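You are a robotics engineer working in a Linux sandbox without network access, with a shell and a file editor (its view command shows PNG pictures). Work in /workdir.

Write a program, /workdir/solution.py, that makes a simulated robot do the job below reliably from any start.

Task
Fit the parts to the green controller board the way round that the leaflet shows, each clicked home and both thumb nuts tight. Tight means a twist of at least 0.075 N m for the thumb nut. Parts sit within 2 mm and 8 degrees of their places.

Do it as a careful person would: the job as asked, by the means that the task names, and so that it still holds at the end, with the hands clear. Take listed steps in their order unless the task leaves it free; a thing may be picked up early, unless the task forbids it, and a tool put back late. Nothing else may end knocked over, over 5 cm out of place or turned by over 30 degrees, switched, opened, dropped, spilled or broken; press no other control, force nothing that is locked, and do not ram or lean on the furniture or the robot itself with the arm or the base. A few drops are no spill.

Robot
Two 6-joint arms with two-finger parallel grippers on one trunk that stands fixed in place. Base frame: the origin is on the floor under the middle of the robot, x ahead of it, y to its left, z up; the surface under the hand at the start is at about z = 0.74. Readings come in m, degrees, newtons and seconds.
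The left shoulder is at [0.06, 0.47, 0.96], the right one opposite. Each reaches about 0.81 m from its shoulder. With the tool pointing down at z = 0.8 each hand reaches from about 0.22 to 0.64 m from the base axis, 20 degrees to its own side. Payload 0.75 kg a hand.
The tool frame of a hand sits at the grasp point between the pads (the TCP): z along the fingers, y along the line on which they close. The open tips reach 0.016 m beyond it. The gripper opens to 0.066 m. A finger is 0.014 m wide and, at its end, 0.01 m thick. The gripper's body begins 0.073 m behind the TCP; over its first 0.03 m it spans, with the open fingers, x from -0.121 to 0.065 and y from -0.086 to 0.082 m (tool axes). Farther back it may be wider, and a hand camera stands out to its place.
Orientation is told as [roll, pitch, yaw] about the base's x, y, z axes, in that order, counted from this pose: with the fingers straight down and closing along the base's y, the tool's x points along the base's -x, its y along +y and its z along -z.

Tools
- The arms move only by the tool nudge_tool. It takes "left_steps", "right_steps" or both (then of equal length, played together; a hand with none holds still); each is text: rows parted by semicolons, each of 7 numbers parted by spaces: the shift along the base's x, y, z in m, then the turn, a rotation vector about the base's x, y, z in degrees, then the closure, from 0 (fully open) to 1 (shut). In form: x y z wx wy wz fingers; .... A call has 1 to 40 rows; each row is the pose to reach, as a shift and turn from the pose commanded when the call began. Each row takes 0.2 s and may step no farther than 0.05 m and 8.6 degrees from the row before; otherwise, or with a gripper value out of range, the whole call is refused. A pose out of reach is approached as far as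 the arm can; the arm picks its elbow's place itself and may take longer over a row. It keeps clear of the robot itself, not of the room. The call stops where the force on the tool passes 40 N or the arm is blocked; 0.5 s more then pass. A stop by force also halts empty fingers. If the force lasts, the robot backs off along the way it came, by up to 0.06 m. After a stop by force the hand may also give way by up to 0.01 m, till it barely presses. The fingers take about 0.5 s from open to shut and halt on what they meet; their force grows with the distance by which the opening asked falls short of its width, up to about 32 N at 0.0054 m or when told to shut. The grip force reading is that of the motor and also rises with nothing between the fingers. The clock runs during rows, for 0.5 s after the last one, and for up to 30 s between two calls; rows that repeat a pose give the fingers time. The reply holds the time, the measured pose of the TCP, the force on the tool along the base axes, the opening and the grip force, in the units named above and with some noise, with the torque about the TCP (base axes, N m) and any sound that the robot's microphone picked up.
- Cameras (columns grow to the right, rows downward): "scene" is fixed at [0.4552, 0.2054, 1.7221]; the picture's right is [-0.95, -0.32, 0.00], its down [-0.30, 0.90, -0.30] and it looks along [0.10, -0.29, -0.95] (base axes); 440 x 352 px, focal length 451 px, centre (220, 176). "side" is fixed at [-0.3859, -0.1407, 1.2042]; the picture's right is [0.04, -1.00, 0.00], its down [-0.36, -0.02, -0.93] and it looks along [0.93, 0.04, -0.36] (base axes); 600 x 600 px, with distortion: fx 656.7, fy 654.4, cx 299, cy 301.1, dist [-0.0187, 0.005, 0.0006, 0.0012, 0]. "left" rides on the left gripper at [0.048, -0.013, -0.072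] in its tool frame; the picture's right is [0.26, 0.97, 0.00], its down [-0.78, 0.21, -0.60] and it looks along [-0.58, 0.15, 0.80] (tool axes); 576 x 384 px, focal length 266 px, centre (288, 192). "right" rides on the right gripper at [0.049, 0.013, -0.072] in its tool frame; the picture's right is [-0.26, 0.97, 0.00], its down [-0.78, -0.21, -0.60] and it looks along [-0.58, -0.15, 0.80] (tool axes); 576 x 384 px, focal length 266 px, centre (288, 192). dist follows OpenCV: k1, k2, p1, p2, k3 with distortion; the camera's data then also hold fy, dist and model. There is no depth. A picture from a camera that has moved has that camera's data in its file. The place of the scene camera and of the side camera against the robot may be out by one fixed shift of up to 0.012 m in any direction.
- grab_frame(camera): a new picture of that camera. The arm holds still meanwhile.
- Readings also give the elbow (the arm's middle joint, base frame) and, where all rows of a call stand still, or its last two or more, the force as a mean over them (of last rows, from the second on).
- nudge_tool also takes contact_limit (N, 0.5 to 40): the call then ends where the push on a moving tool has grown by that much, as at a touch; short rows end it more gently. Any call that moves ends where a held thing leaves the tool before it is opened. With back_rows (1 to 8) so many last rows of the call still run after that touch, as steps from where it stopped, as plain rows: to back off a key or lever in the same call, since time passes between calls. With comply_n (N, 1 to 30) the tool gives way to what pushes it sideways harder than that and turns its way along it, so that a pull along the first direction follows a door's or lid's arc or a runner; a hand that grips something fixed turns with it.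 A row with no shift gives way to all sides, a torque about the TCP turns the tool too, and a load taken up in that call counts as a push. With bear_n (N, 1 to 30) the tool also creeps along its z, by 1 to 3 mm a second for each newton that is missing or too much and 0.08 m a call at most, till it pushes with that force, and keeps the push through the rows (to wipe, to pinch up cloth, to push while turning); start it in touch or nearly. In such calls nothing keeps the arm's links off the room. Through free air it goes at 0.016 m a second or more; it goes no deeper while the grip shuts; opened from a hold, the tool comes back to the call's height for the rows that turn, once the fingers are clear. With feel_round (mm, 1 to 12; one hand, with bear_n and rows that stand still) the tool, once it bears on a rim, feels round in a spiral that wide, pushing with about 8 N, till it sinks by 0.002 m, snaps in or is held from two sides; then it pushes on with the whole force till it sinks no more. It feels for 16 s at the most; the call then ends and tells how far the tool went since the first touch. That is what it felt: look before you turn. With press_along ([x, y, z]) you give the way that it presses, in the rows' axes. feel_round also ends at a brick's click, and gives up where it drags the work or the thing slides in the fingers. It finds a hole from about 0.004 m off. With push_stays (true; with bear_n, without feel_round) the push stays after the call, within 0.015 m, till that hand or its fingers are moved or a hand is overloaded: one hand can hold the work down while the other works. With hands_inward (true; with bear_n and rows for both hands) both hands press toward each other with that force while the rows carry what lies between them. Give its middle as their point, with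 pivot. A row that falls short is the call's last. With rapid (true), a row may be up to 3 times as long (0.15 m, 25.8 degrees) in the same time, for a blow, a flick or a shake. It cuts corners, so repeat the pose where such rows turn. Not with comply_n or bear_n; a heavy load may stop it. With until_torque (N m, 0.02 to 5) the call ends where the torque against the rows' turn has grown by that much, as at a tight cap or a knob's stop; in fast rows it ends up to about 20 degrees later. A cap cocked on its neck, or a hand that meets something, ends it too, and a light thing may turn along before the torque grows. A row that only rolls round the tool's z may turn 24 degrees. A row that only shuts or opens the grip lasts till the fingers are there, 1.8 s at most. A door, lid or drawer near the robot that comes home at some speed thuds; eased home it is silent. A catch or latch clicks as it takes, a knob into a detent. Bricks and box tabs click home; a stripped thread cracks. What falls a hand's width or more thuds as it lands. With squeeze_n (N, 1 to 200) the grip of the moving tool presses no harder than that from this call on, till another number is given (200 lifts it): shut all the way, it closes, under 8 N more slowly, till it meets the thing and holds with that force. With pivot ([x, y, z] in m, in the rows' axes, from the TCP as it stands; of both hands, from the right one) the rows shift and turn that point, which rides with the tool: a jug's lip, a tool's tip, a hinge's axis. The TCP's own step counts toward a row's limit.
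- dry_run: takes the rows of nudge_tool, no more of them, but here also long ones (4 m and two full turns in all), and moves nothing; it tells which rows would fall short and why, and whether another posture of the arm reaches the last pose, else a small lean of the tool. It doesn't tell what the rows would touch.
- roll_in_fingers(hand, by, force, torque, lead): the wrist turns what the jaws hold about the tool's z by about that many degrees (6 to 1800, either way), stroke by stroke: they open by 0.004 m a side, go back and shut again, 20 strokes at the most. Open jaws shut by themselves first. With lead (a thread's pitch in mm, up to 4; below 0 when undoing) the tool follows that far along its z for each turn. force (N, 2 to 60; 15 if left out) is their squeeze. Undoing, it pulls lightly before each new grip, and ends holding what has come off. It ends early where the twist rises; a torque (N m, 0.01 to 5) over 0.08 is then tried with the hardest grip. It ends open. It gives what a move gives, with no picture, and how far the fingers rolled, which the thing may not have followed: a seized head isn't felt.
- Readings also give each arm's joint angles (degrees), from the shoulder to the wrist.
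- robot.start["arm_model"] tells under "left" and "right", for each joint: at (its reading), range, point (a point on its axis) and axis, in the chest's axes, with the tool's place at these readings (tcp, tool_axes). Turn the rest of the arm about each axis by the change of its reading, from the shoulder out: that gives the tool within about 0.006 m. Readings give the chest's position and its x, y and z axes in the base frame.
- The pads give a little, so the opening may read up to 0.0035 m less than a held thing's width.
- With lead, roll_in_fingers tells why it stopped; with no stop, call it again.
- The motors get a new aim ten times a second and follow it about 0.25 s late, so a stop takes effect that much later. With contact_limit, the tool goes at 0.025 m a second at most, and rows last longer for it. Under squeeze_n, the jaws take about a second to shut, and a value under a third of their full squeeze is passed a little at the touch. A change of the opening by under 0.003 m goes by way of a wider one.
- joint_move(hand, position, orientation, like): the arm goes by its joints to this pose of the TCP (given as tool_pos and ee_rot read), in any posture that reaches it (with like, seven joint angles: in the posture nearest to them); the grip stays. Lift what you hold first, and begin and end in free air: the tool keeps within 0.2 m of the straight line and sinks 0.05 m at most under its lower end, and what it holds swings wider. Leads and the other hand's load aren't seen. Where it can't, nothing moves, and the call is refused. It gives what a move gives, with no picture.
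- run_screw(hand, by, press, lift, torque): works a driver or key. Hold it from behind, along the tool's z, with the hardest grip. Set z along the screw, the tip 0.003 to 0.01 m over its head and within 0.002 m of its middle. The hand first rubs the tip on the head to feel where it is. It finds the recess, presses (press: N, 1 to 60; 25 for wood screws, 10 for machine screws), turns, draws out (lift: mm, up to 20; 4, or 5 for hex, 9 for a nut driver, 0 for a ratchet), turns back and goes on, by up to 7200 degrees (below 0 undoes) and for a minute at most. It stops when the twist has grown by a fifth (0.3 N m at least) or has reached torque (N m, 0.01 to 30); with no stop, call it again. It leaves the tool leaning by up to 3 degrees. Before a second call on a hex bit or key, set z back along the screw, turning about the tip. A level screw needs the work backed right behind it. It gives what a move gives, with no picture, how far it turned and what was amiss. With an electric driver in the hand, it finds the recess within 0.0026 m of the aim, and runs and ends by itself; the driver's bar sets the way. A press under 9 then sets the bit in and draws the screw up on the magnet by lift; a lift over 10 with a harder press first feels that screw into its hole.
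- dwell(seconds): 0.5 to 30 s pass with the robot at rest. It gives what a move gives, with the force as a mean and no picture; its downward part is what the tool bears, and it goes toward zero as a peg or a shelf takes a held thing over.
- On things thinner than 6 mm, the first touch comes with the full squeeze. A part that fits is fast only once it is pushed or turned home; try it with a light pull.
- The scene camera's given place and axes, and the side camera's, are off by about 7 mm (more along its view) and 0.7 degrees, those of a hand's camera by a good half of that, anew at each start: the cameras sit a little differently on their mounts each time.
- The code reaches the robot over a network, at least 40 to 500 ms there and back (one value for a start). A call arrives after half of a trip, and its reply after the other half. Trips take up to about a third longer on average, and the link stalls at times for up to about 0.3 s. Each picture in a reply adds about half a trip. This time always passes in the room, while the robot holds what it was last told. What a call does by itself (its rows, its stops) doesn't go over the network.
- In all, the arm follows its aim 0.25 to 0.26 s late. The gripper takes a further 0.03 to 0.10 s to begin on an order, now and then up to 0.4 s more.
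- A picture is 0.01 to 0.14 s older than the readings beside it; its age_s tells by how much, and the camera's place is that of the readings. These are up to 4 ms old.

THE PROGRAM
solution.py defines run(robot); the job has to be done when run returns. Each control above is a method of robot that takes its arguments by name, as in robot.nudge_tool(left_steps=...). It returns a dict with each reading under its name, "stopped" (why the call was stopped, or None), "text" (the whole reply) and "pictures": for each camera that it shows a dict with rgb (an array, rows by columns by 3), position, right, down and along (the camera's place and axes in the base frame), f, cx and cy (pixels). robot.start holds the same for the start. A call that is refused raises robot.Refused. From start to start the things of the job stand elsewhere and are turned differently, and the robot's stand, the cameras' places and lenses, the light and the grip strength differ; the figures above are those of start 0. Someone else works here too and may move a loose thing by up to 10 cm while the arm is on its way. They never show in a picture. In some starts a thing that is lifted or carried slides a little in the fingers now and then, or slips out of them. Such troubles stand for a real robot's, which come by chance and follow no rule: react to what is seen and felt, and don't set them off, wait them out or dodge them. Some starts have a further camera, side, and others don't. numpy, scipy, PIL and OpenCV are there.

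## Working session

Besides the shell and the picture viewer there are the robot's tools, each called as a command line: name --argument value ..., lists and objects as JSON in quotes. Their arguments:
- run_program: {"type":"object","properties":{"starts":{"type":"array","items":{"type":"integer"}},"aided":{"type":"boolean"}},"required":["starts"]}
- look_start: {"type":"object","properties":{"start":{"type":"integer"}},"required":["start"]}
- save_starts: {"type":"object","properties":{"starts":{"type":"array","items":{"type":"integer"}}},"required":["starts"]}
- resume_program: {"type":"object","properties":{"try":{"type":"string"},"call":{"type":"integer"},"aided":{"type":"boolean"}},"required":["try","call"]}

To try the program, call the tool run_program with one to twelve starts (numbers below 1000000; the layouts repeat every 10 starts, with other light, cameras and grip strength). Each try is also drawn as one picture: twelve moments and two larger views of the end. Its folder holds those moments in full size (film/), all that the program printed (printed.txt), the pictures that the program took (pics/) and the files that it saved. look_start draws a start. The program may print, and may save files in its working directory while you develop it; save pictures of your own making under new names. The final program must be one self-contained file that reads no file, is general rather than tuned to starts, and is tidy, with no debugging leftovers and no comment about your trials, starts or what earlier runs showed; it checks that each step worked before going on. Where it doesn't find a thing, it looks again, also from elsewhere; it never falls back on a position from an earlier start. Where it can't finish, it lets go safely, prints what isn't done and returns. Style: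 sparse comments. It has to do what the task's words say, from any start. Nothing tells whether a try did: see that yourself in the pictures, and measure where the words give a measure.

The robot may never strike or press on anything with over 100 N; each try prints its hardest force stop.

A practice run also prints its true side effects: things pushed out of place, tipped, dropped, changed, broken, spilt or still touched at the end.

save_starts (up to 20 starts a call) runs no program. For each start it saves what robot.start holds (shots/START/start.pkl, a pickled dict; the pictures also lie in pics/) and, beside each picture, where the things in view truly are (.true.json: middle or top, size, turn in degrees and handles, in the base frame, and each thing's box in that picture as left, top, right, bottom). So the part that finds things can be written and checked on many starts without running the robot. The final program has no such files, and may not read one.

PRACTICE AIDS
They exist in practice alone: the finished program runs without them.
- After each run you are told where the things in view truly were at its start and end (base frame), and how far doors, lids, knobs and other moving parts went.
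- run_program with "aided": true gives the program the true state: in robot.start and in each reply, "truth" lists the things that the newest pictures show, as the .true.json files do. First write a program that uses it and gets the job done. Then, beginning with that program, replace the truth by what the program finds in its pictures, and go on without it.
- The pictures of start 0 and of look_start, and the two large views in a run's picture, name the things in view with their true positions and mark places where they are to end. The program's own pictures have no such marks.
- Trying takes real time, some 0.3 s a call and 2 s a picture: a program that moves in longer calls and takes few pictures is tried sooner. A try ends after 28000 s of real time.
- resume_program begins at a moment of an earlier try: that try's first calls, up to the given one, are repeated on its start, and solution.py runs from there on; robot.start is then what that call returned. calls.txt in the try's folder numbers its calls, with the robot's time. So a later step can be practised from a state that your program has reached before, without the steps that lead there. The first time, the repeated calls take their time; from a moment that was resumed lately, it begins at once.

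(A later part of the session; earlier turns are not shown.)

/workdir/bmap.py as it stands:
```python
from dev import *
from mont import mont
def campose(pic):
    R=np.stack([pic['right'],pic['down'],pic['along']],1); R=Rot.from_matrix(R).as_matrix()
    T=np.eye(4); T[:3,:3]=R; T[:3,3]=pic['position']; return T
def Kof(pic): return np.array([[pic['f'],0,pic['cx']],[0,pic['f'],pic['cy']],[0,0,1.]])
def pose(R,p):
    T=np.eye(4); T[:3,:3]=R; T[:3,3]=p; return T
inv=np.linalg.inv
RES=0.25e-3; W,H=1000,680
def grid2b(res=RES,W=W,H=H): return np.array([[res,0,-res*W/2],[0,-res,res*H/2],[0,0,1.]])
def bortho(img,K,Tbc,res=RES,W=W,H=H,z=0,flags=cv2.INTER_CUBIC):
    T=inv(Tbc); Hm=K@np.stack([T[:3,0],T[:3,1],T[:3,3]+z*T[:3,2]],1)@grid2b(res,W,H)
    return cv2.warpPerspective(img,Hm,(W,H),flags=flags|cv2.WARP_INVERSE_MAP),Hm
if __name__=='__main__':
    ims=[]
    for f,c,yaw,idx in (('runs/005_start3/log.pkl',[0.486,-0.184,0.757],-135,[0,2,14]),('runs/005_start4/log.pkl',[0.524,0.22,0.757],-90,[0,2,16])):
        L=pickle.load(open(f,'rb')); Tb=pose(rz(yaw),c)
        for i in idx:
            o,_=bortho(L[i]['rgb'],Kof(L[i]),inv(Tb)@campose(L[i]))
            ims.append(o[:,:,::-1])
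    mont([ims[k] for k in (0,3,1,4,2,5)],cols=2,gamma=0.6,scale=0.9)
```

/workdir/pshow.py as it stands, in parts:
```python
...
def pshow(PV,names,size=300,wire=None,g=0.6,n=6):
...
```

View /workdir/tmp/m.png

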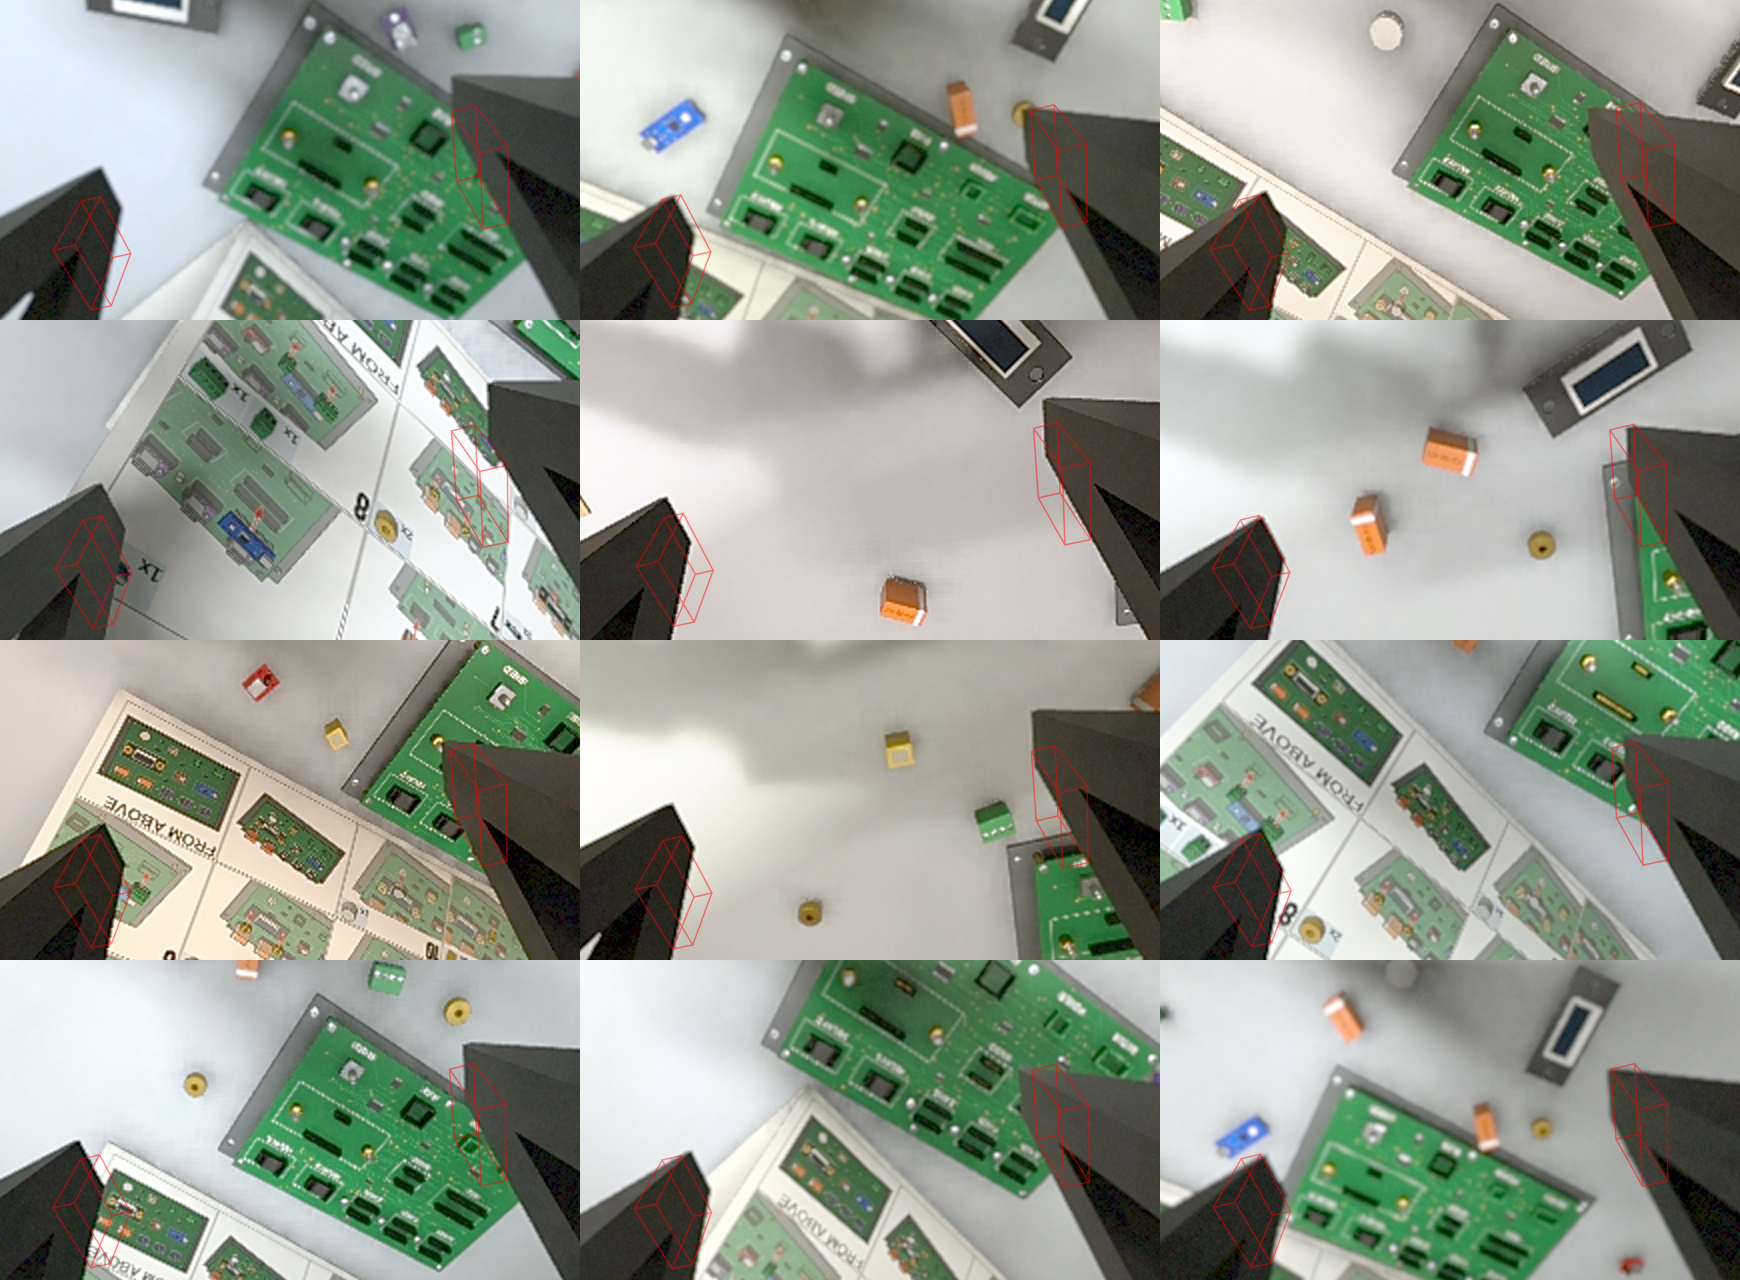

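```bash
cd /workdir && ls && cat dev.py
```

```text
__pycache__
bmap.py
bmap2.py
bmap3.py
bmap4.py
bmap5.py
calib.py
carve.py
crops.py
dev.py
mont.py
pics
plot.py
pshow.py
runs
shots
show.py
solution.py
start0
tmp
import os, sys, time, pickle, json
import numpy as np, cv2
from scipy.spatial.transform import Rotation as Rot

R0 = np.diag([-1., 1., -1.])
def rot_of(rpy): return Rot.from_euler('xyz', rpy, degrees=True).as_matrix() @ R0
def rpy_of(R): return Rot.from_matrix(R @ R0).as_euler('xyz', degrees=True)
def rz(a): return Rot.from_euler('z', a, degrees=True).as_matrix()
def ry(a): return Rot.from_euler('y', a, degrees=True).as_matrix()
def rx(a): return Rot.from_euler('x', a, degrees=True).as_matrix()
def tool(yaw, lean=0., roll=0.):
    return rz(yaw) @ ry(-lean) @ rx(roll) @ R0

class Arm:
    def __init__(s, robot, name):
        s.r, s.n = robot, name
        s.last = robot.start
        s.p = np.array(robot.start[name+'_tool_pos']); s.R = rot_of(robot.start[name+'_ee_rot'])
        s.g = 0. if robot.start[name+'_gripper_width']>0.06 else 1.
        s.log = []
    def rows(s, p, R, g, step=0.04, turn=8.):
        d = np.array(p) - s.p; w = Rot.from_matrix(R @ s.R.T).as_rotvec(degrees=True)
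        n = int(max(1, np.ceil(np.linalg.norm(d)/step), np.ceil(np.linalg.norm(w)/turn)))
        return ';'.join(' '.join('%.5f' % v for v in [*(d*k/n), *(w*k/n), g]) for k in range(1, n+1))
    def go(s, p=None, R=None, g=None, step=0.04, hold=0, **kw):
        p = s.p if p is None else np.array(p, float); R = s.R if R is None else R; g = s.g if g is None else g
        t = s.rows(p, R, g, step)
        t += (';' + t.split(';')[-1]) * hold
        r = s.r.nudge_tool(**{s.n+'_steps': t}, **kw)
        s.p, s.R, s.g, s.last = p, R, g, r
        if r['stopped']: print('STOP', r['stopped'])
        return r
    def pos(s): return np.array(s.last[s.n+'_tool_pos'])
    def rot(s): return rot_of(s.last[s.n+'_ee_rot'])
    def snap(s, tag='', cam=None):
        cam = cam or s.n
        r = s.r.grab_frame(camera=cam)
        pic = dict(r['pictures'][cam]); pic['tag'] = tag; pic['cam'] = cam
        pic['read'] = {k: v for k, v in s.last.items() if k not in ('pictures', 'text', 'arm_model')}
        pic['cmd'] = (s.p.copy(), s.R.copy(), s.g)
        s.log.append(pic)
        return pic
    def save(s, name='log.pkl'):
        pickle.dump(s.log, open(name, 'wb'))

def rays(pic, uv):
    uv = np.asarray(uv, float)
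    x = (uv[..., 0]-pic['cx'])/pic['f']; y = (uv[..., 1]-pic['cy'])/pic.get('fy', pic['f'])
    return x[..., None]*pic['right'] + y[..., None]*pic['down'] + pic['along']
def onplane(pic, uv, z):
    d = rays(pic, uv); t = (z-pic['position'][2])/d[..., 2]
    return pic['position'] + t[..., None]*d
def project(pic, P):
    d = np.asarray(P)-pic['position']; z = d@pic['along']
    return np.stack([pic['cx']+pic['f']*(d@pic['right'])/z, pic['cy']+pic.get('fy', pic['f'])*(d@pic['down'])/z], -1)
def ortho(pic, z, x0, x1, y0, y1, res):
    xs = np.arange(x1, x0, -res); ys = np.arange(y1, y0, -res)
    X, Y = np.meshgrid(xs, ys, indexing='ij')
    uv = project(pic, np.stack([X, Y, np.full_like(X, z)], -1)).astype(np.float32)
    return cv2.remap(pic['rgb'], uv[..., 0], uv[..., 1], cv2.INTER_CUBIC)

SH = {'left': np.array([0.06, 0.47, 0.96]), 'right': np.array([0.06, -0.47, 0.96])}
L1, L2, L3, KINK = 0.30594, 0.3, 0.1997, 11.31
def ik(side, p, R):
    """waist (ccw), shoulder, elbow, forearm roll, wrist pitch, wrist roll; None if out of reach"""
    w = np.asarray(p) - R[:, 2]*L3 - SH[side]
    r = np.hypot(w[0], w[1]); d = np.hypot(r, w[2])
    c = (d*d-L1*L1-L2*L2)/(2*L1*L2)
    if abs(c) > 1: return None
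    bend = np.arccos(c)
    a1 = np.arctan2(r, w[2]) - np.arctan2(L2*np.sin(bend), L1+L2*np.cos(bend))
    q0 = np.degrees(np.arctan2(w[1], w[0])); q1 = np.degrees(a1)-KINK; q2 = np.degrees(bend)+KINK
    F = rz(q0) @ ry(q1+q2)
    M = F.T @ R @ rz(180)
    q4 = np.degrees(np.arccos(np.clip(M[2, 2], -1, 1)))
    q3 = np.degrees(np.arctan2(M[1, 2], M[0, 2]))
    q5 = np.degrees(np.arctan2(M[2, 1], -M[2, 0]))
    return np.array([q0, q1, q2, q3, q4, (q5+360) % 360-180])
def ok(side, p, R):
    q = ik(side, p, R)
    return q is not None and q[1] < 67 and 20 < q[2] < 172 and abs(q[3]) < 100 and 8 < q[4] < 122 and abs(q[5]) < 168

def travel(A, p, R, up=0.87, g=None):
    """lift, turn the wrist the allowed way round, go down"""
    p = np.array(p, float)
    q0, q1 = ik(A.n, A.p, A.R), ik(A.n, p, R)
    ang = np.degrees(np.linalg.norm(Rot.from_matrix(R @ A.R.T).as_rotvec()))
    way = []
    if np.linalg.norm(p[:2]-A.p[:2]) > 0.07 or ang > 40:
        a = A.p.copy(); a[2] = max(a[2], up); b = p.copy(); b[2] = max(b[2], up)
        way.append((a, A.R))
        if abs(q0[5]-q1[5]) > 120:
            yaw0 = np.degrees(np.arctan2(-A.R[0, 1], A.R[1, 1])); yaw1 = np.degrees(np.arctan2(-R[0, 1], R[1, 1]))
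            rad = (q0[0]+q1[0])/2
            f = lambda y: (y-rad+180) % 360-180
            m = (a+b)/2
            v = m-SH[A.n]; r = np.hypot(*v[:2])
            if r > 0.56: m[:2] = SH[A.n][:2]+v[:2]*0.56/r
            way.append((m, tool(rad+(f(yaw0)+f(yaw1))/2)))
        way.append((b, R))
    way.append((p, R))
    rows = []; cp, cR = A.p, A.R; g = A.g if g is None else g
    for wp, wR in way:
        d = wp-cp; w = Rot.from_matrix(wR @ cR.T).as_rotvec(degrees=True)
        n = int(np.ceil(max(np.linalg.norm(d)/0.045, np.linalg.norm(w)/8.)))
        for k in range(1, n+1): rows.append((cp+d*k/n, Rot.from_rotvec(w*k/n, degrees=True).as_matrix() @ cR))
        cp, cR = wp, wR
    rows.append((p, R))
    while rows:
        part, rows = rows[:20], rows[20:]
        t = ';'.join(' '.join('%.5f' % v for v in [*(a-A.p), *Rot.from_matrix(b @ A.R.T).as_rotvec(degrees=True), g]) for a, b in part)
        r = A.r.nudge_tool(**{A.n+'_steps': t}); A.p, A.R = part[-1]; A.last = r; A.g = g
        if r['stopped']: print('STOP', r['stopped'])
    if np.linalg.norm(A.pos()-p) > 0.015: print('OFF', p, A.pos(), r['text'][-300:])
    return r
def park(A):
    s = 1 if A.n == 'left' else -1
    travel(A, [0.25, 0.52*s, 1.0], tool(0), up=1.0)
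def pose(R,p):
    T=np.eye(4); T[:3,:3]=R; T[:3,3]=p; return T
inv=np.linalg.inv
def fk(side,q):
    F=rz(q[0])@ry(q[1]+q[2]); R=F@rz(q[3])@ry(q[4])@rz(q[5])
    p=SH[side]+rz(q[0])@ry(q[1]+KINK)@[0,0,L1]+F@[0,0,L2]+R[:,2]*L3
    return pose(R,p)
```

```bash
cd /workdir && cat calib.py crops.py && cat solution.py && ls runs tmp
```

```text
from crops import *
from scipy.optimize import least_squares
def calib(vs,side):
    Tt=[pose(rot_of(v['pic']['read'][side+'_ee_rot']),v['pic']['read'][side+'_tool_pos']) for v in vs]
    he=np.mean([inv(T)@campose(v['pic']) for T,v in zip(Tt,vs)],0); he[:3,:3]=Rot.from_matrix(he[:3,:3]).as_matrix()
    Q=[]
    for v in vs:
        T=campose(v['pic'])@inv(he); Q.append(ik(side,T[:3,3],T[:3,:3]))
    def res(x):
        Tb=pose(rz(x[0]),x[1:4]); dh=pose(Rot.from_rotvec(x[4:7],degrees=True).as_matrix(),x[7:10]/1000); out=[]
        for v,q in zip(vs,Q):
            true=Tb@v['T']; pred=fk(side,q+x[10:16])@he@dh
            out.append(np.r_[(true[:3,3]-pred[:3,3])*1000,Rot.from_matrix(true[:3,:3]@pred[:3,:3].T).as_rotvec(degrees=True)*3])
        return np.array(out)
    x=np.zeros(16); x[0]=-135 if side=='right' else -90; x[1:4]=np.mean([v['pic']['position'] for v in vs],0); x[3]=0.76
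    r=least_squares(lambda x:np.r_[res(x).ravel(),x[4:7]*.5,x[7:10]*.05,x[10:]*0.1],x,loss='soft_l1'); x=r.x
    np.set_printoptions(precision=4,suppress=True,linewidth=200); print(x,res(x).std(0)); print(he)
    dh=pose(Rot.from_rotvec(x[4:7],degrees=True).as_matrix(),x[7:10]/1000)
    def f(pic):
        T=campose(pic)@inv(he); return fk(side,ik(side,T[:3,3],T[:3,:3])+x[10:16])@he@dh
    return f
if __name__=='__main__':
    VV=pickle.load(open('tmp/bviews2.pkl','rb'))
    calib([v for v in VV if v['run']=='005_start3'],'right')
    f=calib([v for v in VV if v['run']=='005_start4'],'left')
    PV={}
    for p in pickle.load(open('runs/009_start4/log.pkl','rb')):
        t=p['truth']; Tp=pose(rz(t['yaw']),[*t['centre'][:2],0.74])
        PV.setdefault(t['name'],[]).append(dict(pic=p,K=Kof(p),T=inv(Tp)@f(p),size=np.array(t['size'])*1000))
    pickle.dump(PV,open('tmp/pviews.pkl','wb'))
    print({k:len(v) for k,v in PV.items()})
from bmap import *
def proj(v,P):
    T=inv(v['T']); Q=np.asarray(P,float)/1000@T[:3,:3].T+T[:3,3]; u=Q@v['K'].T; return u[...,:2]/u[...,2:]
def virt(v,c,half,size=440,g=0.5):
    """picture re-aimed at point c (mm), up = z; returns image and projector"""
    C=v['T'][:3,3]*1000; z=np.array(c,float)-C; d=np.linalg.norm(z); z/=d
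    x=np.cross(z,[0,0,1.]) if abs(z[2])<0.93 else np.cross(z,[0,1.,0]); x/=np.linalg.norm(x); y=np.cross(z,x)
    R=np.stack([x,y,z],1); f=size/2*d/half; K=np.array([[f,0,size/2],[0,f,size/2],[0,0,1]])
    Hm=v['K']@v['T'][:3,:3].T@R@inv(K)
    im=cv2.warpPerspective(v['pic']['rgb'],Hm,(size,size),flags=cv2.INTER_CUBIC|cv2.WARP_INVERSE_MAP)[:,:,::-1]
    im=(255*(im/max(60,np.percentile(im,99.5))).clip(0,1)**g).astype(np.uint8).copy()
    return im,dict(T=pose(R,C/1000),K=K),d,np.degrees(np.arcsin(-z[2])),np.degrees(np.arctan2(z[1],z[0]))
def box(x0,x1,y0,y1,z0,z1):
    P=np.array([[x,y,z] for x in (x0,x1) for y in (y0,y1) for z in (z0,z1)],float)
    return [(P[a],P[b]) for a in range(8) for b in range(a) if bin(a^b).count('1')==1]
def cyl(x,y,r,z0,z1,n=16):
    a=np.linspace(0,2*np.pi,n+1); E=[]
    for z in (z0,z1):
        P=np.c_[x+r*np.cos(a),y+r*np.sin(a),np.full(n+1,z)]; E+=list(zip(P[:-1],P[1:]))
    return E
def draw(im,w,E,col=(0,0,255)):
    o=im.copy()
    for a,b in E:
        p=np.round(proj(w,np.array([a,b]))*16).astype(int); cv2.line(o,tuple(p[0]),tuple(p[1]),col,1,cv2.LINE_AA,4)
    return cv2.addWeighted(im,0.5,o,0.5,0)
FING=np.zeros((384,576),np.uint8)
cv2.fillPoly(FING,[np.array([(0,225),(205,135),(220,170),(175,384),(0,384)]),np.array([(368,95),(576,90),(576,384),(500,384),(368,130)])],1)
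def best(VV,c,n=4,half=15):
    out=[]
    for k,v in enumerate(VV):
        u=proj(v,np.array(c)+np.array([[0,0,0],[half,0,0],[-half,0,0],[0,half,0],[0,-half,0]])*0.6)
        if not((u>3).all() and (u[:,0]<572).all() and (u[:,1]<380).all()): continue
        m=FING if v['pic']['cam']=='right' else FING[:,::-1]
        if m[u[:,1].astype(int),u[:,0].astype(int)].any(): continue
        d=np.array(c)-v['T'][:3,3]*1000; z=d@v['T'][:3,2]
        if z>0: out.append((z,k,d/np.linalg.norm(d)))
    out.sort(key=lambda t:t[0]); sel=[]
    for lim in (40,25,12):
      for z,k,d in out:
        if len(sel)<n and z<135 and all(np.degrees(np.arccos(min(1,d@e)))>lim for _,e in sel): sel.append((k,d))
    return [k for k,_ in sel]
def sheet(VV,items,n=4,size=440):
    ims=[]
    for c,half,E in items:
        ks=best(VV,c,n,half)
        for j in range(n):
            if j>=len(ks): ims.append(np.zeros((size,size,3),np.uint8)); continue
            im,w,d,el,az=virt(VV[ks[j]],c,half,size); im=draw(im,w,E)
            cv2.putText(im,f'{ks[j]} d{d:.0f} el{el:.0f} az{az:.0f}',(3,12),0,0.45,(0,255,255),1); ims.append(im)
    mont(ims,cols=n)
import sys; sys.path.insert(0,'/workdir')
from dev import *
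def safe_go(A,p,R,g=None):
    """approach from above and inside so that the shoulder ends moving down"""
    p=np.array(p,float); hi=p+[0,0,0.045]
    if np.linalg.norm(p[:2]-A.p[:2])>0.02 or np.trace(R@A.R.T)<2.9:
        A.last=A.r.nudge_tool(**{A.n+'_steps':'0 0 0.03 0 0 0 %f;0 0 0.06 0 0 0 %f'%(A.g,A.g)})
        A.last=A.r.joint_move(hand=A.n,position=list(hi+[0,0,0.02]),orientation=list(rpy_of(R))); A.p,A.R=hi+[0,0,0.02],R
    A.go(p,R,g,step=0.025)
def run(robot):
    left = robot.start['left_tool_pos'][1] > 0.2
    A = Arm(robot,'left' if left else 'right'); B = Arm(robot,'right' if left else 'left')
    park(B); seen=set()
    things=sorted([t for t in robot.start['truth'] if 'size' in t and t['size'][0]<0.1],key=lambda t:abs(np.hypot(*(np.array(t['centre'])-SH[A.n])[:2])-0.42))
    try:
      for t in things:
        c=np.array(t['centre']); v=(c-SH[A.n])[:2]; az=np.degrees(np.arctan2(v[1],v[0]))
        if t['name'] in seen or np.hypot(*v)>0.56: continue
        seen.add(t['name'])
        for dy,lean,ahead,z in ((0,0,0.04,0.80),(0,35,0.015,0.805),(-80,20,0.02,0.80),(80,20,0.02,0.80),(160,10,0.01,0.80),(-150,0,0.0,0.80)):
            R=tool(az+dy,lean); p=c+rz(az+dy)@[ahead,0,0]; p[2]=z+(0.0 if t['name']!='plug-in relay' else 0.005)
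            if not ok(A.n,p,R) or not ok(A.n,p+[0,0,0.065],R) or (dy in (160,-150) and p[0]<0.33): continue
            safe_go(A,p,R); A.snap(t['name'])['truth']=t
    finally: A.save()
runs:
002_start6
003_start0
004_start3
005_start3
005_start4
006_start4
007_start7
008_start9
009_start3
009_start4

tmp:
bposes.pkl
bviews.pkl
bviews2.pkl
m.png
mosaic.npy
pviews.pkl
pviews2.pkl
```

View /workdir/start0/pics/000_right.png

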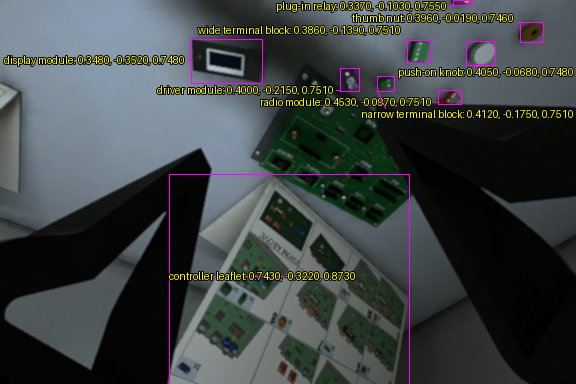

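```bash
cd /workdir && cat mont.py show.py bmap.py plot.py && cat shots/0/pics/000_right.true.json | head -c 2500; ls shots/0/pics; cat runs/009_start4/calls.txt | head -20
```

```text
import sys, cv2, numpy as np
def mont(files, out='tmp/m.png', cols=3, scale=1.0, crop=None, gamma=None, labels=True):
    ims=[]
    for f in files:
        im=cv2.imread(f) if isinstance(f,str) else f
        if crop: im=im[crop[1]:crop[3],crop[0]:crop[2]]
        if gamma: im=(255*(im/255.)**gamma).astype(np.uint8)
        im=cv2.resize(im,None,fx=scale,fy=scale,interpolation=cv2.INTER_CUBIC)
        if labels and isinstance(f,str): cv2.putText(im,f.split('/')[-1][:-4],(3,12),0,0.45,(0,255,255),1)
        ims.append(im)
    h=max(i.shape[0] for i in ims); w=max(i.shape[1] for i in ims)
    rows=(len(ims)+cols-1)//cols
    M=np.zeros((rows*h,min(cols,len(ims))*w,3),np.uint8)
    for k,im in enumerate(ims):
        M[k//cols*h:k//cols*h+im.shape[0],k%cols*w:k%cols*w+im.shape[1]]=im
    cv2.imwrite(out,M)
if __name__=='__main__':
    import argparse
    a=argparse.ArgumentParser(); a.add_argument('files',nargs='+'); a.add_argument('-c',type=int,default=3); a.add_argument('-s',type=float,default=1); a.add_argument('-g',type=float); a.add_argument('--crop',type=int,nargs=4); a.add_argument('-o',default='tmp/m.png')
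    a=a.parse_args(); mont(a.files,a.o,a.c,a.s,a.crop,a.g)
import sys,pickle,cv2,numpy as np,argparse
from mont import mont
a=argparse.ArgumentParser(); a.add_argument('f'); a.add_argument('idx',nargs='*',type=int); a.add_argument('-c',type=int,default=3); a.add_argument('-s',type=float,default=1); a.add_argument('-g',type=float); a.add_argument('--crop',type=int,nargs=4); a.add_argument('-r',action='store_true')
a=a.parse_args()
L=pickle.load(open(a.f,'rb'))
idx=a.idx or range(len(L))
ims=[]
for i in idx:
    im=L[i]['rgb'][:,:,::-1].copy()
    if a.crop: im=im[a.crop[1]:a.crop[3],a.crop[0]:a.crop[2]].copy()
    if a.r: im=im[::-1,::-1].copy()
    if a.g: im=(255*(im/255.)**a.g).astype(np.uint8)
    im=cv2.resize(im,None,fx=a.s,fy=a.s,interpolation=cv2.INTER_CUBIC)
    cv2.putText(im,f"{i} {L[i]['tag']}",(3,12),0,0.45,(0,255,255),1)
    ims.append(im)
mont(ims,cols=a.c)
from dev import *
from mont import mont
def campose(pic):
    R=np.stack([pic['right'],pic['down'],pic['along']],1); R=Rot.from_matrix(R).as_matrix()
    T=np.eye(4); T[:3,:3]=R; T[:3,3]=pic['position']; return T
def Kof(pic): return np.array([[pic['f'],0,pic['cx']],[0,pic['f'],pic['cy']],[0,0,1.]])
def pose(R,p):
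    T=np.eye(4); T[:3,:3]=R; T[:3,3]=p; return T
inv=np.linalg.inv
RES=0.25e-3; W,H=1000,680
def grid2b(res=RES,W=W,H=H): return np.array([[res,0,-res*W/2],[0,-res,res*H/2],[0,0,1.]])
def bortho(img,K,Tbc,res=RES,W=W,H=H,z=0,flags=cv2.INTER_CUBIC):
    T=inv(Tbc); Hm=K@np.stack([T[:3,0],T[:3,1],T[:3,3]+z*T[:3,2]],1)@grid2b(res,W,H)
    return cv2.warpPerspective(img,Hm,(W,H),flags=flags|cv2.WARP_INVERSE_MAP),Hm
if __name__=='__main__':
    ims=[]
    for f,c,yaw,idx in (('runs/005_start3/log.pkl',[0.486,-0.184,0.757],-135,[0,2,14]),('runs/005_start4/log.pkl',[0.524,0.22,0.757],-90,[0,2,16])):
        L=pickle.load(open(f,'rb')); Tb=pose(rz(yaw),c)
        for i in idx:
            o,_=bortho(L[i]['rgb'],Kof(L[i]),inv(Tb)@campose(L[i]))
            ims.append(o[:,:,::-1])
    mont([ims[k] for k in (0,3,1,4,2,5)],cols=2,gamma=0.6,scale=0.9)
import numpy as np, cv2
COL=[(255,0,0),(0,160,0),(0,0,255),(200,150,0),(200,0,200),(0,150,220),(0,0,0),(120,120,120)]
def plot(series,w=900,h=260,title='',ylim=None,x=None,line=True):
    im=np.full((h,w,3),255,np.uint8); S=[np.asarray(s,float) for s in series]
    lo,hi=ylim or (min(np.nanmin(s) for s in S),max(np.nanmax(s) for s in S)); hi+=1e-9
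    X=[np.arange(len(s)) for s in S] if x is None else [np.asarray(a,float) for a in x]
    x0,x1=min(a.min() for a in X),max(a.max() for a in X)+1e-9
    fy=lambda v:int(h-14-(v-lo)/(hi-lo)*(h-30)); fx=lambda v:int(45+(v-x0)/(x1-x0)*(w-55))
    def ticks(a,b):
        st=10**np.floor(np.log10((b-a)/2)); st*=[1,2,5][0 if (b-a)/st<8 else 1 if (b-a)/st<14 else 2]; return np.arange(np.ceil(a/st)*st,b,st)
    for t in ticks(lo,hi): cv2.line(im,(40,fy(t)),(w,fy(t)),(225,225,225)); cv2.putText(im,'%.3g'%round(t,8),(0,fy(t)+4),0,0.38,(0,0,0))
    for t in ticks(x0,x1): cv2.line(im,(fx(t),0),(fx(t),h-12),(235,235,235)); cv2.putText(im,'%.4g'%round(t,8),(fx(t)-8,h-2),0,0.38,(0,0,0))
    for k,(s,a) in enumerate(zip(S,X)):
        P=[(fx(u),fy(v)) for u,v in zip(a,s) if np.isfinite(v)]
        if line: cv2.polylines(im,[np.array(P)],False,COL[k%8],1,cv2.LINE_AA)
        for p in P: cv2.circle(im,p,2,COL[k%8],-1)
    cv2.putText(im,title,(50,12),0,0.45,(0,0,0)); return im
{"time_s": 0.0, "things": [{"name": "driver module", "centre": [0.571, -0.091, 0.751], "size": [0.021, 0.016, 0.022], "yaw": 170.0, "tilt": 0, "foot_top_z": [0.74, 0.762]}, {"name": "driver module", "centre": [0.4, -0.215, 0.751], "size": [0.021, 0.016, 0.022], "yaw": 17.0, "tilt": 0, "foot_top_z": [0.74, 0.762], "box": [340, 68, 359, 91]}, {"name": "driver module", "centre": [0.532, 0.009, 0.751], "size": [0.021, 0.016, 0.022], "yaw": 62.0, "tilt": 0, "foot_top_z": [0.74, 0.762]}, {"name": "plug-in relay", "centre": [0.337, -0.103, 0.755], "size": [0.028, 0.013, 0.031], "yaw": 34.0, "tilt": 0, "foot_top_z": [0.74, 0.771], "box": [453, 0, 472, 5]}, {"name": "plug-in relay", "centre": [0.285, -0.196, 0.755], "size": [0.028, 0.013, 0.031], "yaw": -133.0, "tilt": 0, "foot_top_z": [0.74, 0.771]}, {"name": "processor module",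 "centre": [0.626, 0.021, 0.747], "size": [0.046, 0.019, 0.014], "yaw": 58.0, "tilt": 0, "foot_top_z": [0.74, 0.754]}, {"name": "radio module", "centre": [0.453, -0.097, 0.751], "size": [0.022, 0.017, 0.023], "yaw": -53.0, "tilt": 0, "foot_top_z": [0.74, 0.763], "box": [438, 90, 461, 104]}, {"name": "wide terminal block", "centre": [0.386, -0.139, 0.751], "size": [0.02, 0.015, 0.023], "yaw": -17.0, "tilt": 0, "foot_top_z": [0.74, 0.763], "box": [407, 40, 431, 63]}, {"name": "narrow terminal block", "centre": [0.412, -0.175, 0.751], "size": [0.01, 0.015, 0.023], "yaw": -173.0, "tilt": 0, "foot_top_z": [0.74, 0.763], "box": [377, 76, 394, 91]}, {"name": "cartridge fuse", "centre": [0.582, -0.01, 0.751], "size": [0.014, 0.012, 0.022], "yaw": -142.0, "tilt": 0, "foot_top_z": [0.74, 0.762]}, {"name": "display module", "centre": [0.348, -0.352, 0.748], "size": [0.08, 0.034, 0.016], "yaw": 67.0, "tilt": 0, "foot_top_z": [0.74, 0.756], "box": [191, 39, 262, 83]}, {"name": "thumb nut", "centre": [0.561, 0.048, 0.746], "size": [0.017, 0.017, 0.013], "yaw": 69.0, "tilt": 0, "foot_top_z": [0.74, 0.753]}, {"name": "thumb nut", "centre": [0.396, -0.019, 0.746], "size": [0.017, 0.017, 0.013], "yaw": 129.0, "tilt": 0, "foot_top_z": [0.74, 0.753], "box": [520, 22, 543, 42]}, {"name": "push-on knob", "centre": [0.405, -0.068, 0.748], "size": [0.022, 0.022, 0.017], "yaw": -83.0, "tilt": 0, "foot_top_z": [0.74, 0.757], "box": [466, 41, 495, 65]}, {"name": "controller leaflet", "centre": [0.743, -0.322, 0.873], "size": [0.42, 0.193, 0.265], "yaw": -151.0, "tilt": 0, "foot_top_z": [0.74, 1.005], "box": [169, 174, 409, 384]}]}000_left.json
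000_left.png
000_left.true.json
000_right.json
000_right.png
000_right.true.json
000_scene.json
000_scene.png
000_scene.true.json
000_side.json
000_side.png
000_side.true.json
1 3.4 s nudge_tool
2 4.4 s nudge_tool
3 6.2 s joint_move
4 7.4 s nudge_tool
5 7.5 s grab_frame
6 8.5 s nudge_tool
7 10.5 s joint_move
8 11.7 s nudge_tool
9 11.8 s grab_frame
10 12.8 s nudge_tool
11 16.2 s joint_move
12 17.3 s nudge_tool
13 17.4 s grab_frame
14 18.4 s nudge_tool
15 20.5 s joint_move
16 21.7 s nudge_tool
17 21.7 s grab_frame
18 22.8 s nudge_tool
19 24.8 s joint_move
20 26.0 s nudge_tool
```

```bash
cd /workdir && cat pshow.py && python -c "
import pickle
P=pickle.load(open('tmp/pviews2.pkl','rb')); print({k:len(v) for k,v in P.items()})
import json,numpy as np
SH={'l':np.array([.06,.47]),'r':np.array([.06,-.47])}
for s in range(10):
    T=json.load(open(f'shots/{s}/pics/000_scene.true.json'))['things']
    print(s,' '.join('%s:%.0f/%.0f'%(t['name'].split()[0][:4] if t['name'][:4] not in('plug','push','cart') else t['name'].split()[1][:4],*[100*np.hypot(*(np.array(t['centre'][:2])-SH[k])) for k in 'lr']) for t in T if 'size' in t and t['size'][0]<0.1))
    print('   ',[(t['name'],t['centre'],t.get('yaw')) for t in T if 'leaflet' in t['name']])
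"
```

```text
from crops import *
def pshow(PV,names,size=300,wire=None,g=0.6,n=6):
    ims=[]
    for k in names:
        for j in range(n):
            if j>=len(PV[k]): ims.append(np.zeros((size,size,3),np.uint8)); continue
            v=PV[k][j]; s=v['size']
            im,w,d,el,az=virt(v,(0,0,s[2]/2),np.linalg.norm(s)*0.56,size,g)
            E=wire[k] if wire else box(-s[0]/2,s[0]/2,-s[1]/2,s[1]/2,0,s[2])+[(np.zeros(3),np.array([s[0]*0.7,0,0]))]
            im=draw(im,w,E); cv2.putText(im,f'{j} d{d:.0f} el{el:.0f} az{az:.0f}',(3,12),0,0.45,(0,0,160),1); ims.append(im)
    mont(ims,cols=n)
if __name__=='__main__':
    PV=pickle.load(open('tmp/pviews.pkl','rb'))
    pshow(PV,[k for k in PV if any(a in k for a in sys.argv[1:])])
{'plug-in relay': 3, 'thumb nut': 5, 'cartridge fuse': 5, 'processor module': 5, 'driver module': 3, 'wide terminal block': 5, 'narrow terminal block': 5, 'radio module': 5, 'push-on knob': 5, 'display module': 6}
0 driv:76/64 driv:76/43 driv:66/67 rela:64/46 rela:70/35 proc:72/75 radi:69/54 wide:69/46 narr:73/46 fuse:71/70 disp:87/31 thum:66/72 thum:59/56 knob:64/53
    [('controller leaflet', [0.743, -0.322, 0.873], -151.0)]
1 driv:67/71 driv:68/62 driv:62/64 rela:74/49 rela:76/36 proc:90/37 radi:78/70 wide:59/77 narr:87/26 fuse:65/41 disp:65/51 thum:72/53 thum:62/72 knob:71/38
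    [('controller leaflet', [0.597, -0.4, 0.873], -133.0)]
2 driv:65/48 driv:86/70 driv:78/66 rela:67/41 rela:75/31 proc:64/76 radi:63/40 wide:97/26 narr:60/53 fuse:60/65 disp:69/54 thum:70/65 thum:69/71 knob:86/34
    [('controller leaflet', [0.589, -0.477, 0.873], -141.0)]
3 driv:65/66 driv:70/44 driv:57/74 rela:61/46 rela:80/20 proc:80/71 radi:79/28 wide:78/36 narr:69/39 fuse:66/37 disp:65/54 thum:75/28 thum:60/56 knob:62/37
    [('controller leaflet', [0.563, -0.387, 0.873], -144.0), ('mailer leaflet', [0.204, -0.809, 0.873], -135.0)]
4 driv:45/62 driv:28/90 driv:29/85 rela:71/63 rela:41/65 proc:45/106 radi:36/86 wide:37/92 narr:36/99 fuse:40/82 disp:55/59 thum:44/70 thum:36/81 knob:49/67
    []
5 driv:42/74 driv:28/101 driv:26/88 rela:65/56 rela:59/58 proc:44/102 radi:39/79 wide:34/103 narr:33/91 fuse:36/86 disp:51/65 thum:34/77 thum:61/66 knob:37/72
    []
6 driv:58/70 driv:68/84 driv:61/56 rela:85/29 rela:66/39 proc:70/59 radi:89/41 wide:65/61 narr:59/65 fuse:88/47 disp:66/76 thum:69/64 thum:58/75 knob:70/51
    [('controller leaflet', [0.644, -0.352, 0.873], -134.0)]
7 driv:30/87 driv:25/99 driv:35/74 rela:43/71 rela:40/77 proc:38/98 radi:34/81 wide:54/65 narr:38/70 fuse:54/58 disp:47/105 thum:34/87 thum:67/58 knob:43/64
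    []
8 driv:79/66 driv:71/67 driv:79/71 rela:90/36 rela:67/55 proc:85/69 radi:59/74 wide:60/61 narr:69/71 fuse:69/59 disp:67/41 thum:58/50 thum:63/48 knob:76/40
    [('controller leaflet', [0.593, -0.444, 0.873], -151.0)]
9 driv:62/75 driv:66/49 driv:62/55 rela:80/37 rela:73/65 proc:67/79 radi:60/47 wide:74/45 narr:56/59 fuse:71/39 disp:64/66 thum:89/42 thum:72/51 knob:83/33
    [('controller leaflet', [0.705, -0.347, 0.873], -138.0)]
```

```bash
cd /workdir && cat > tmp/v1.py <<'E'
import sys; sys.path.insert(0,'/workdir')
from pshow import *
PV=pickle.load(open('tmp/pviews2.pkl','rb'))
names=[k for k in PV if any(a in k for a in sys.argv[1:])]
pshow(PV,names,size=320,wire={k:[] for k in PV},n=5)
E
python tmp/v1.py driver relay processor radio
```

```text
(no output)
```

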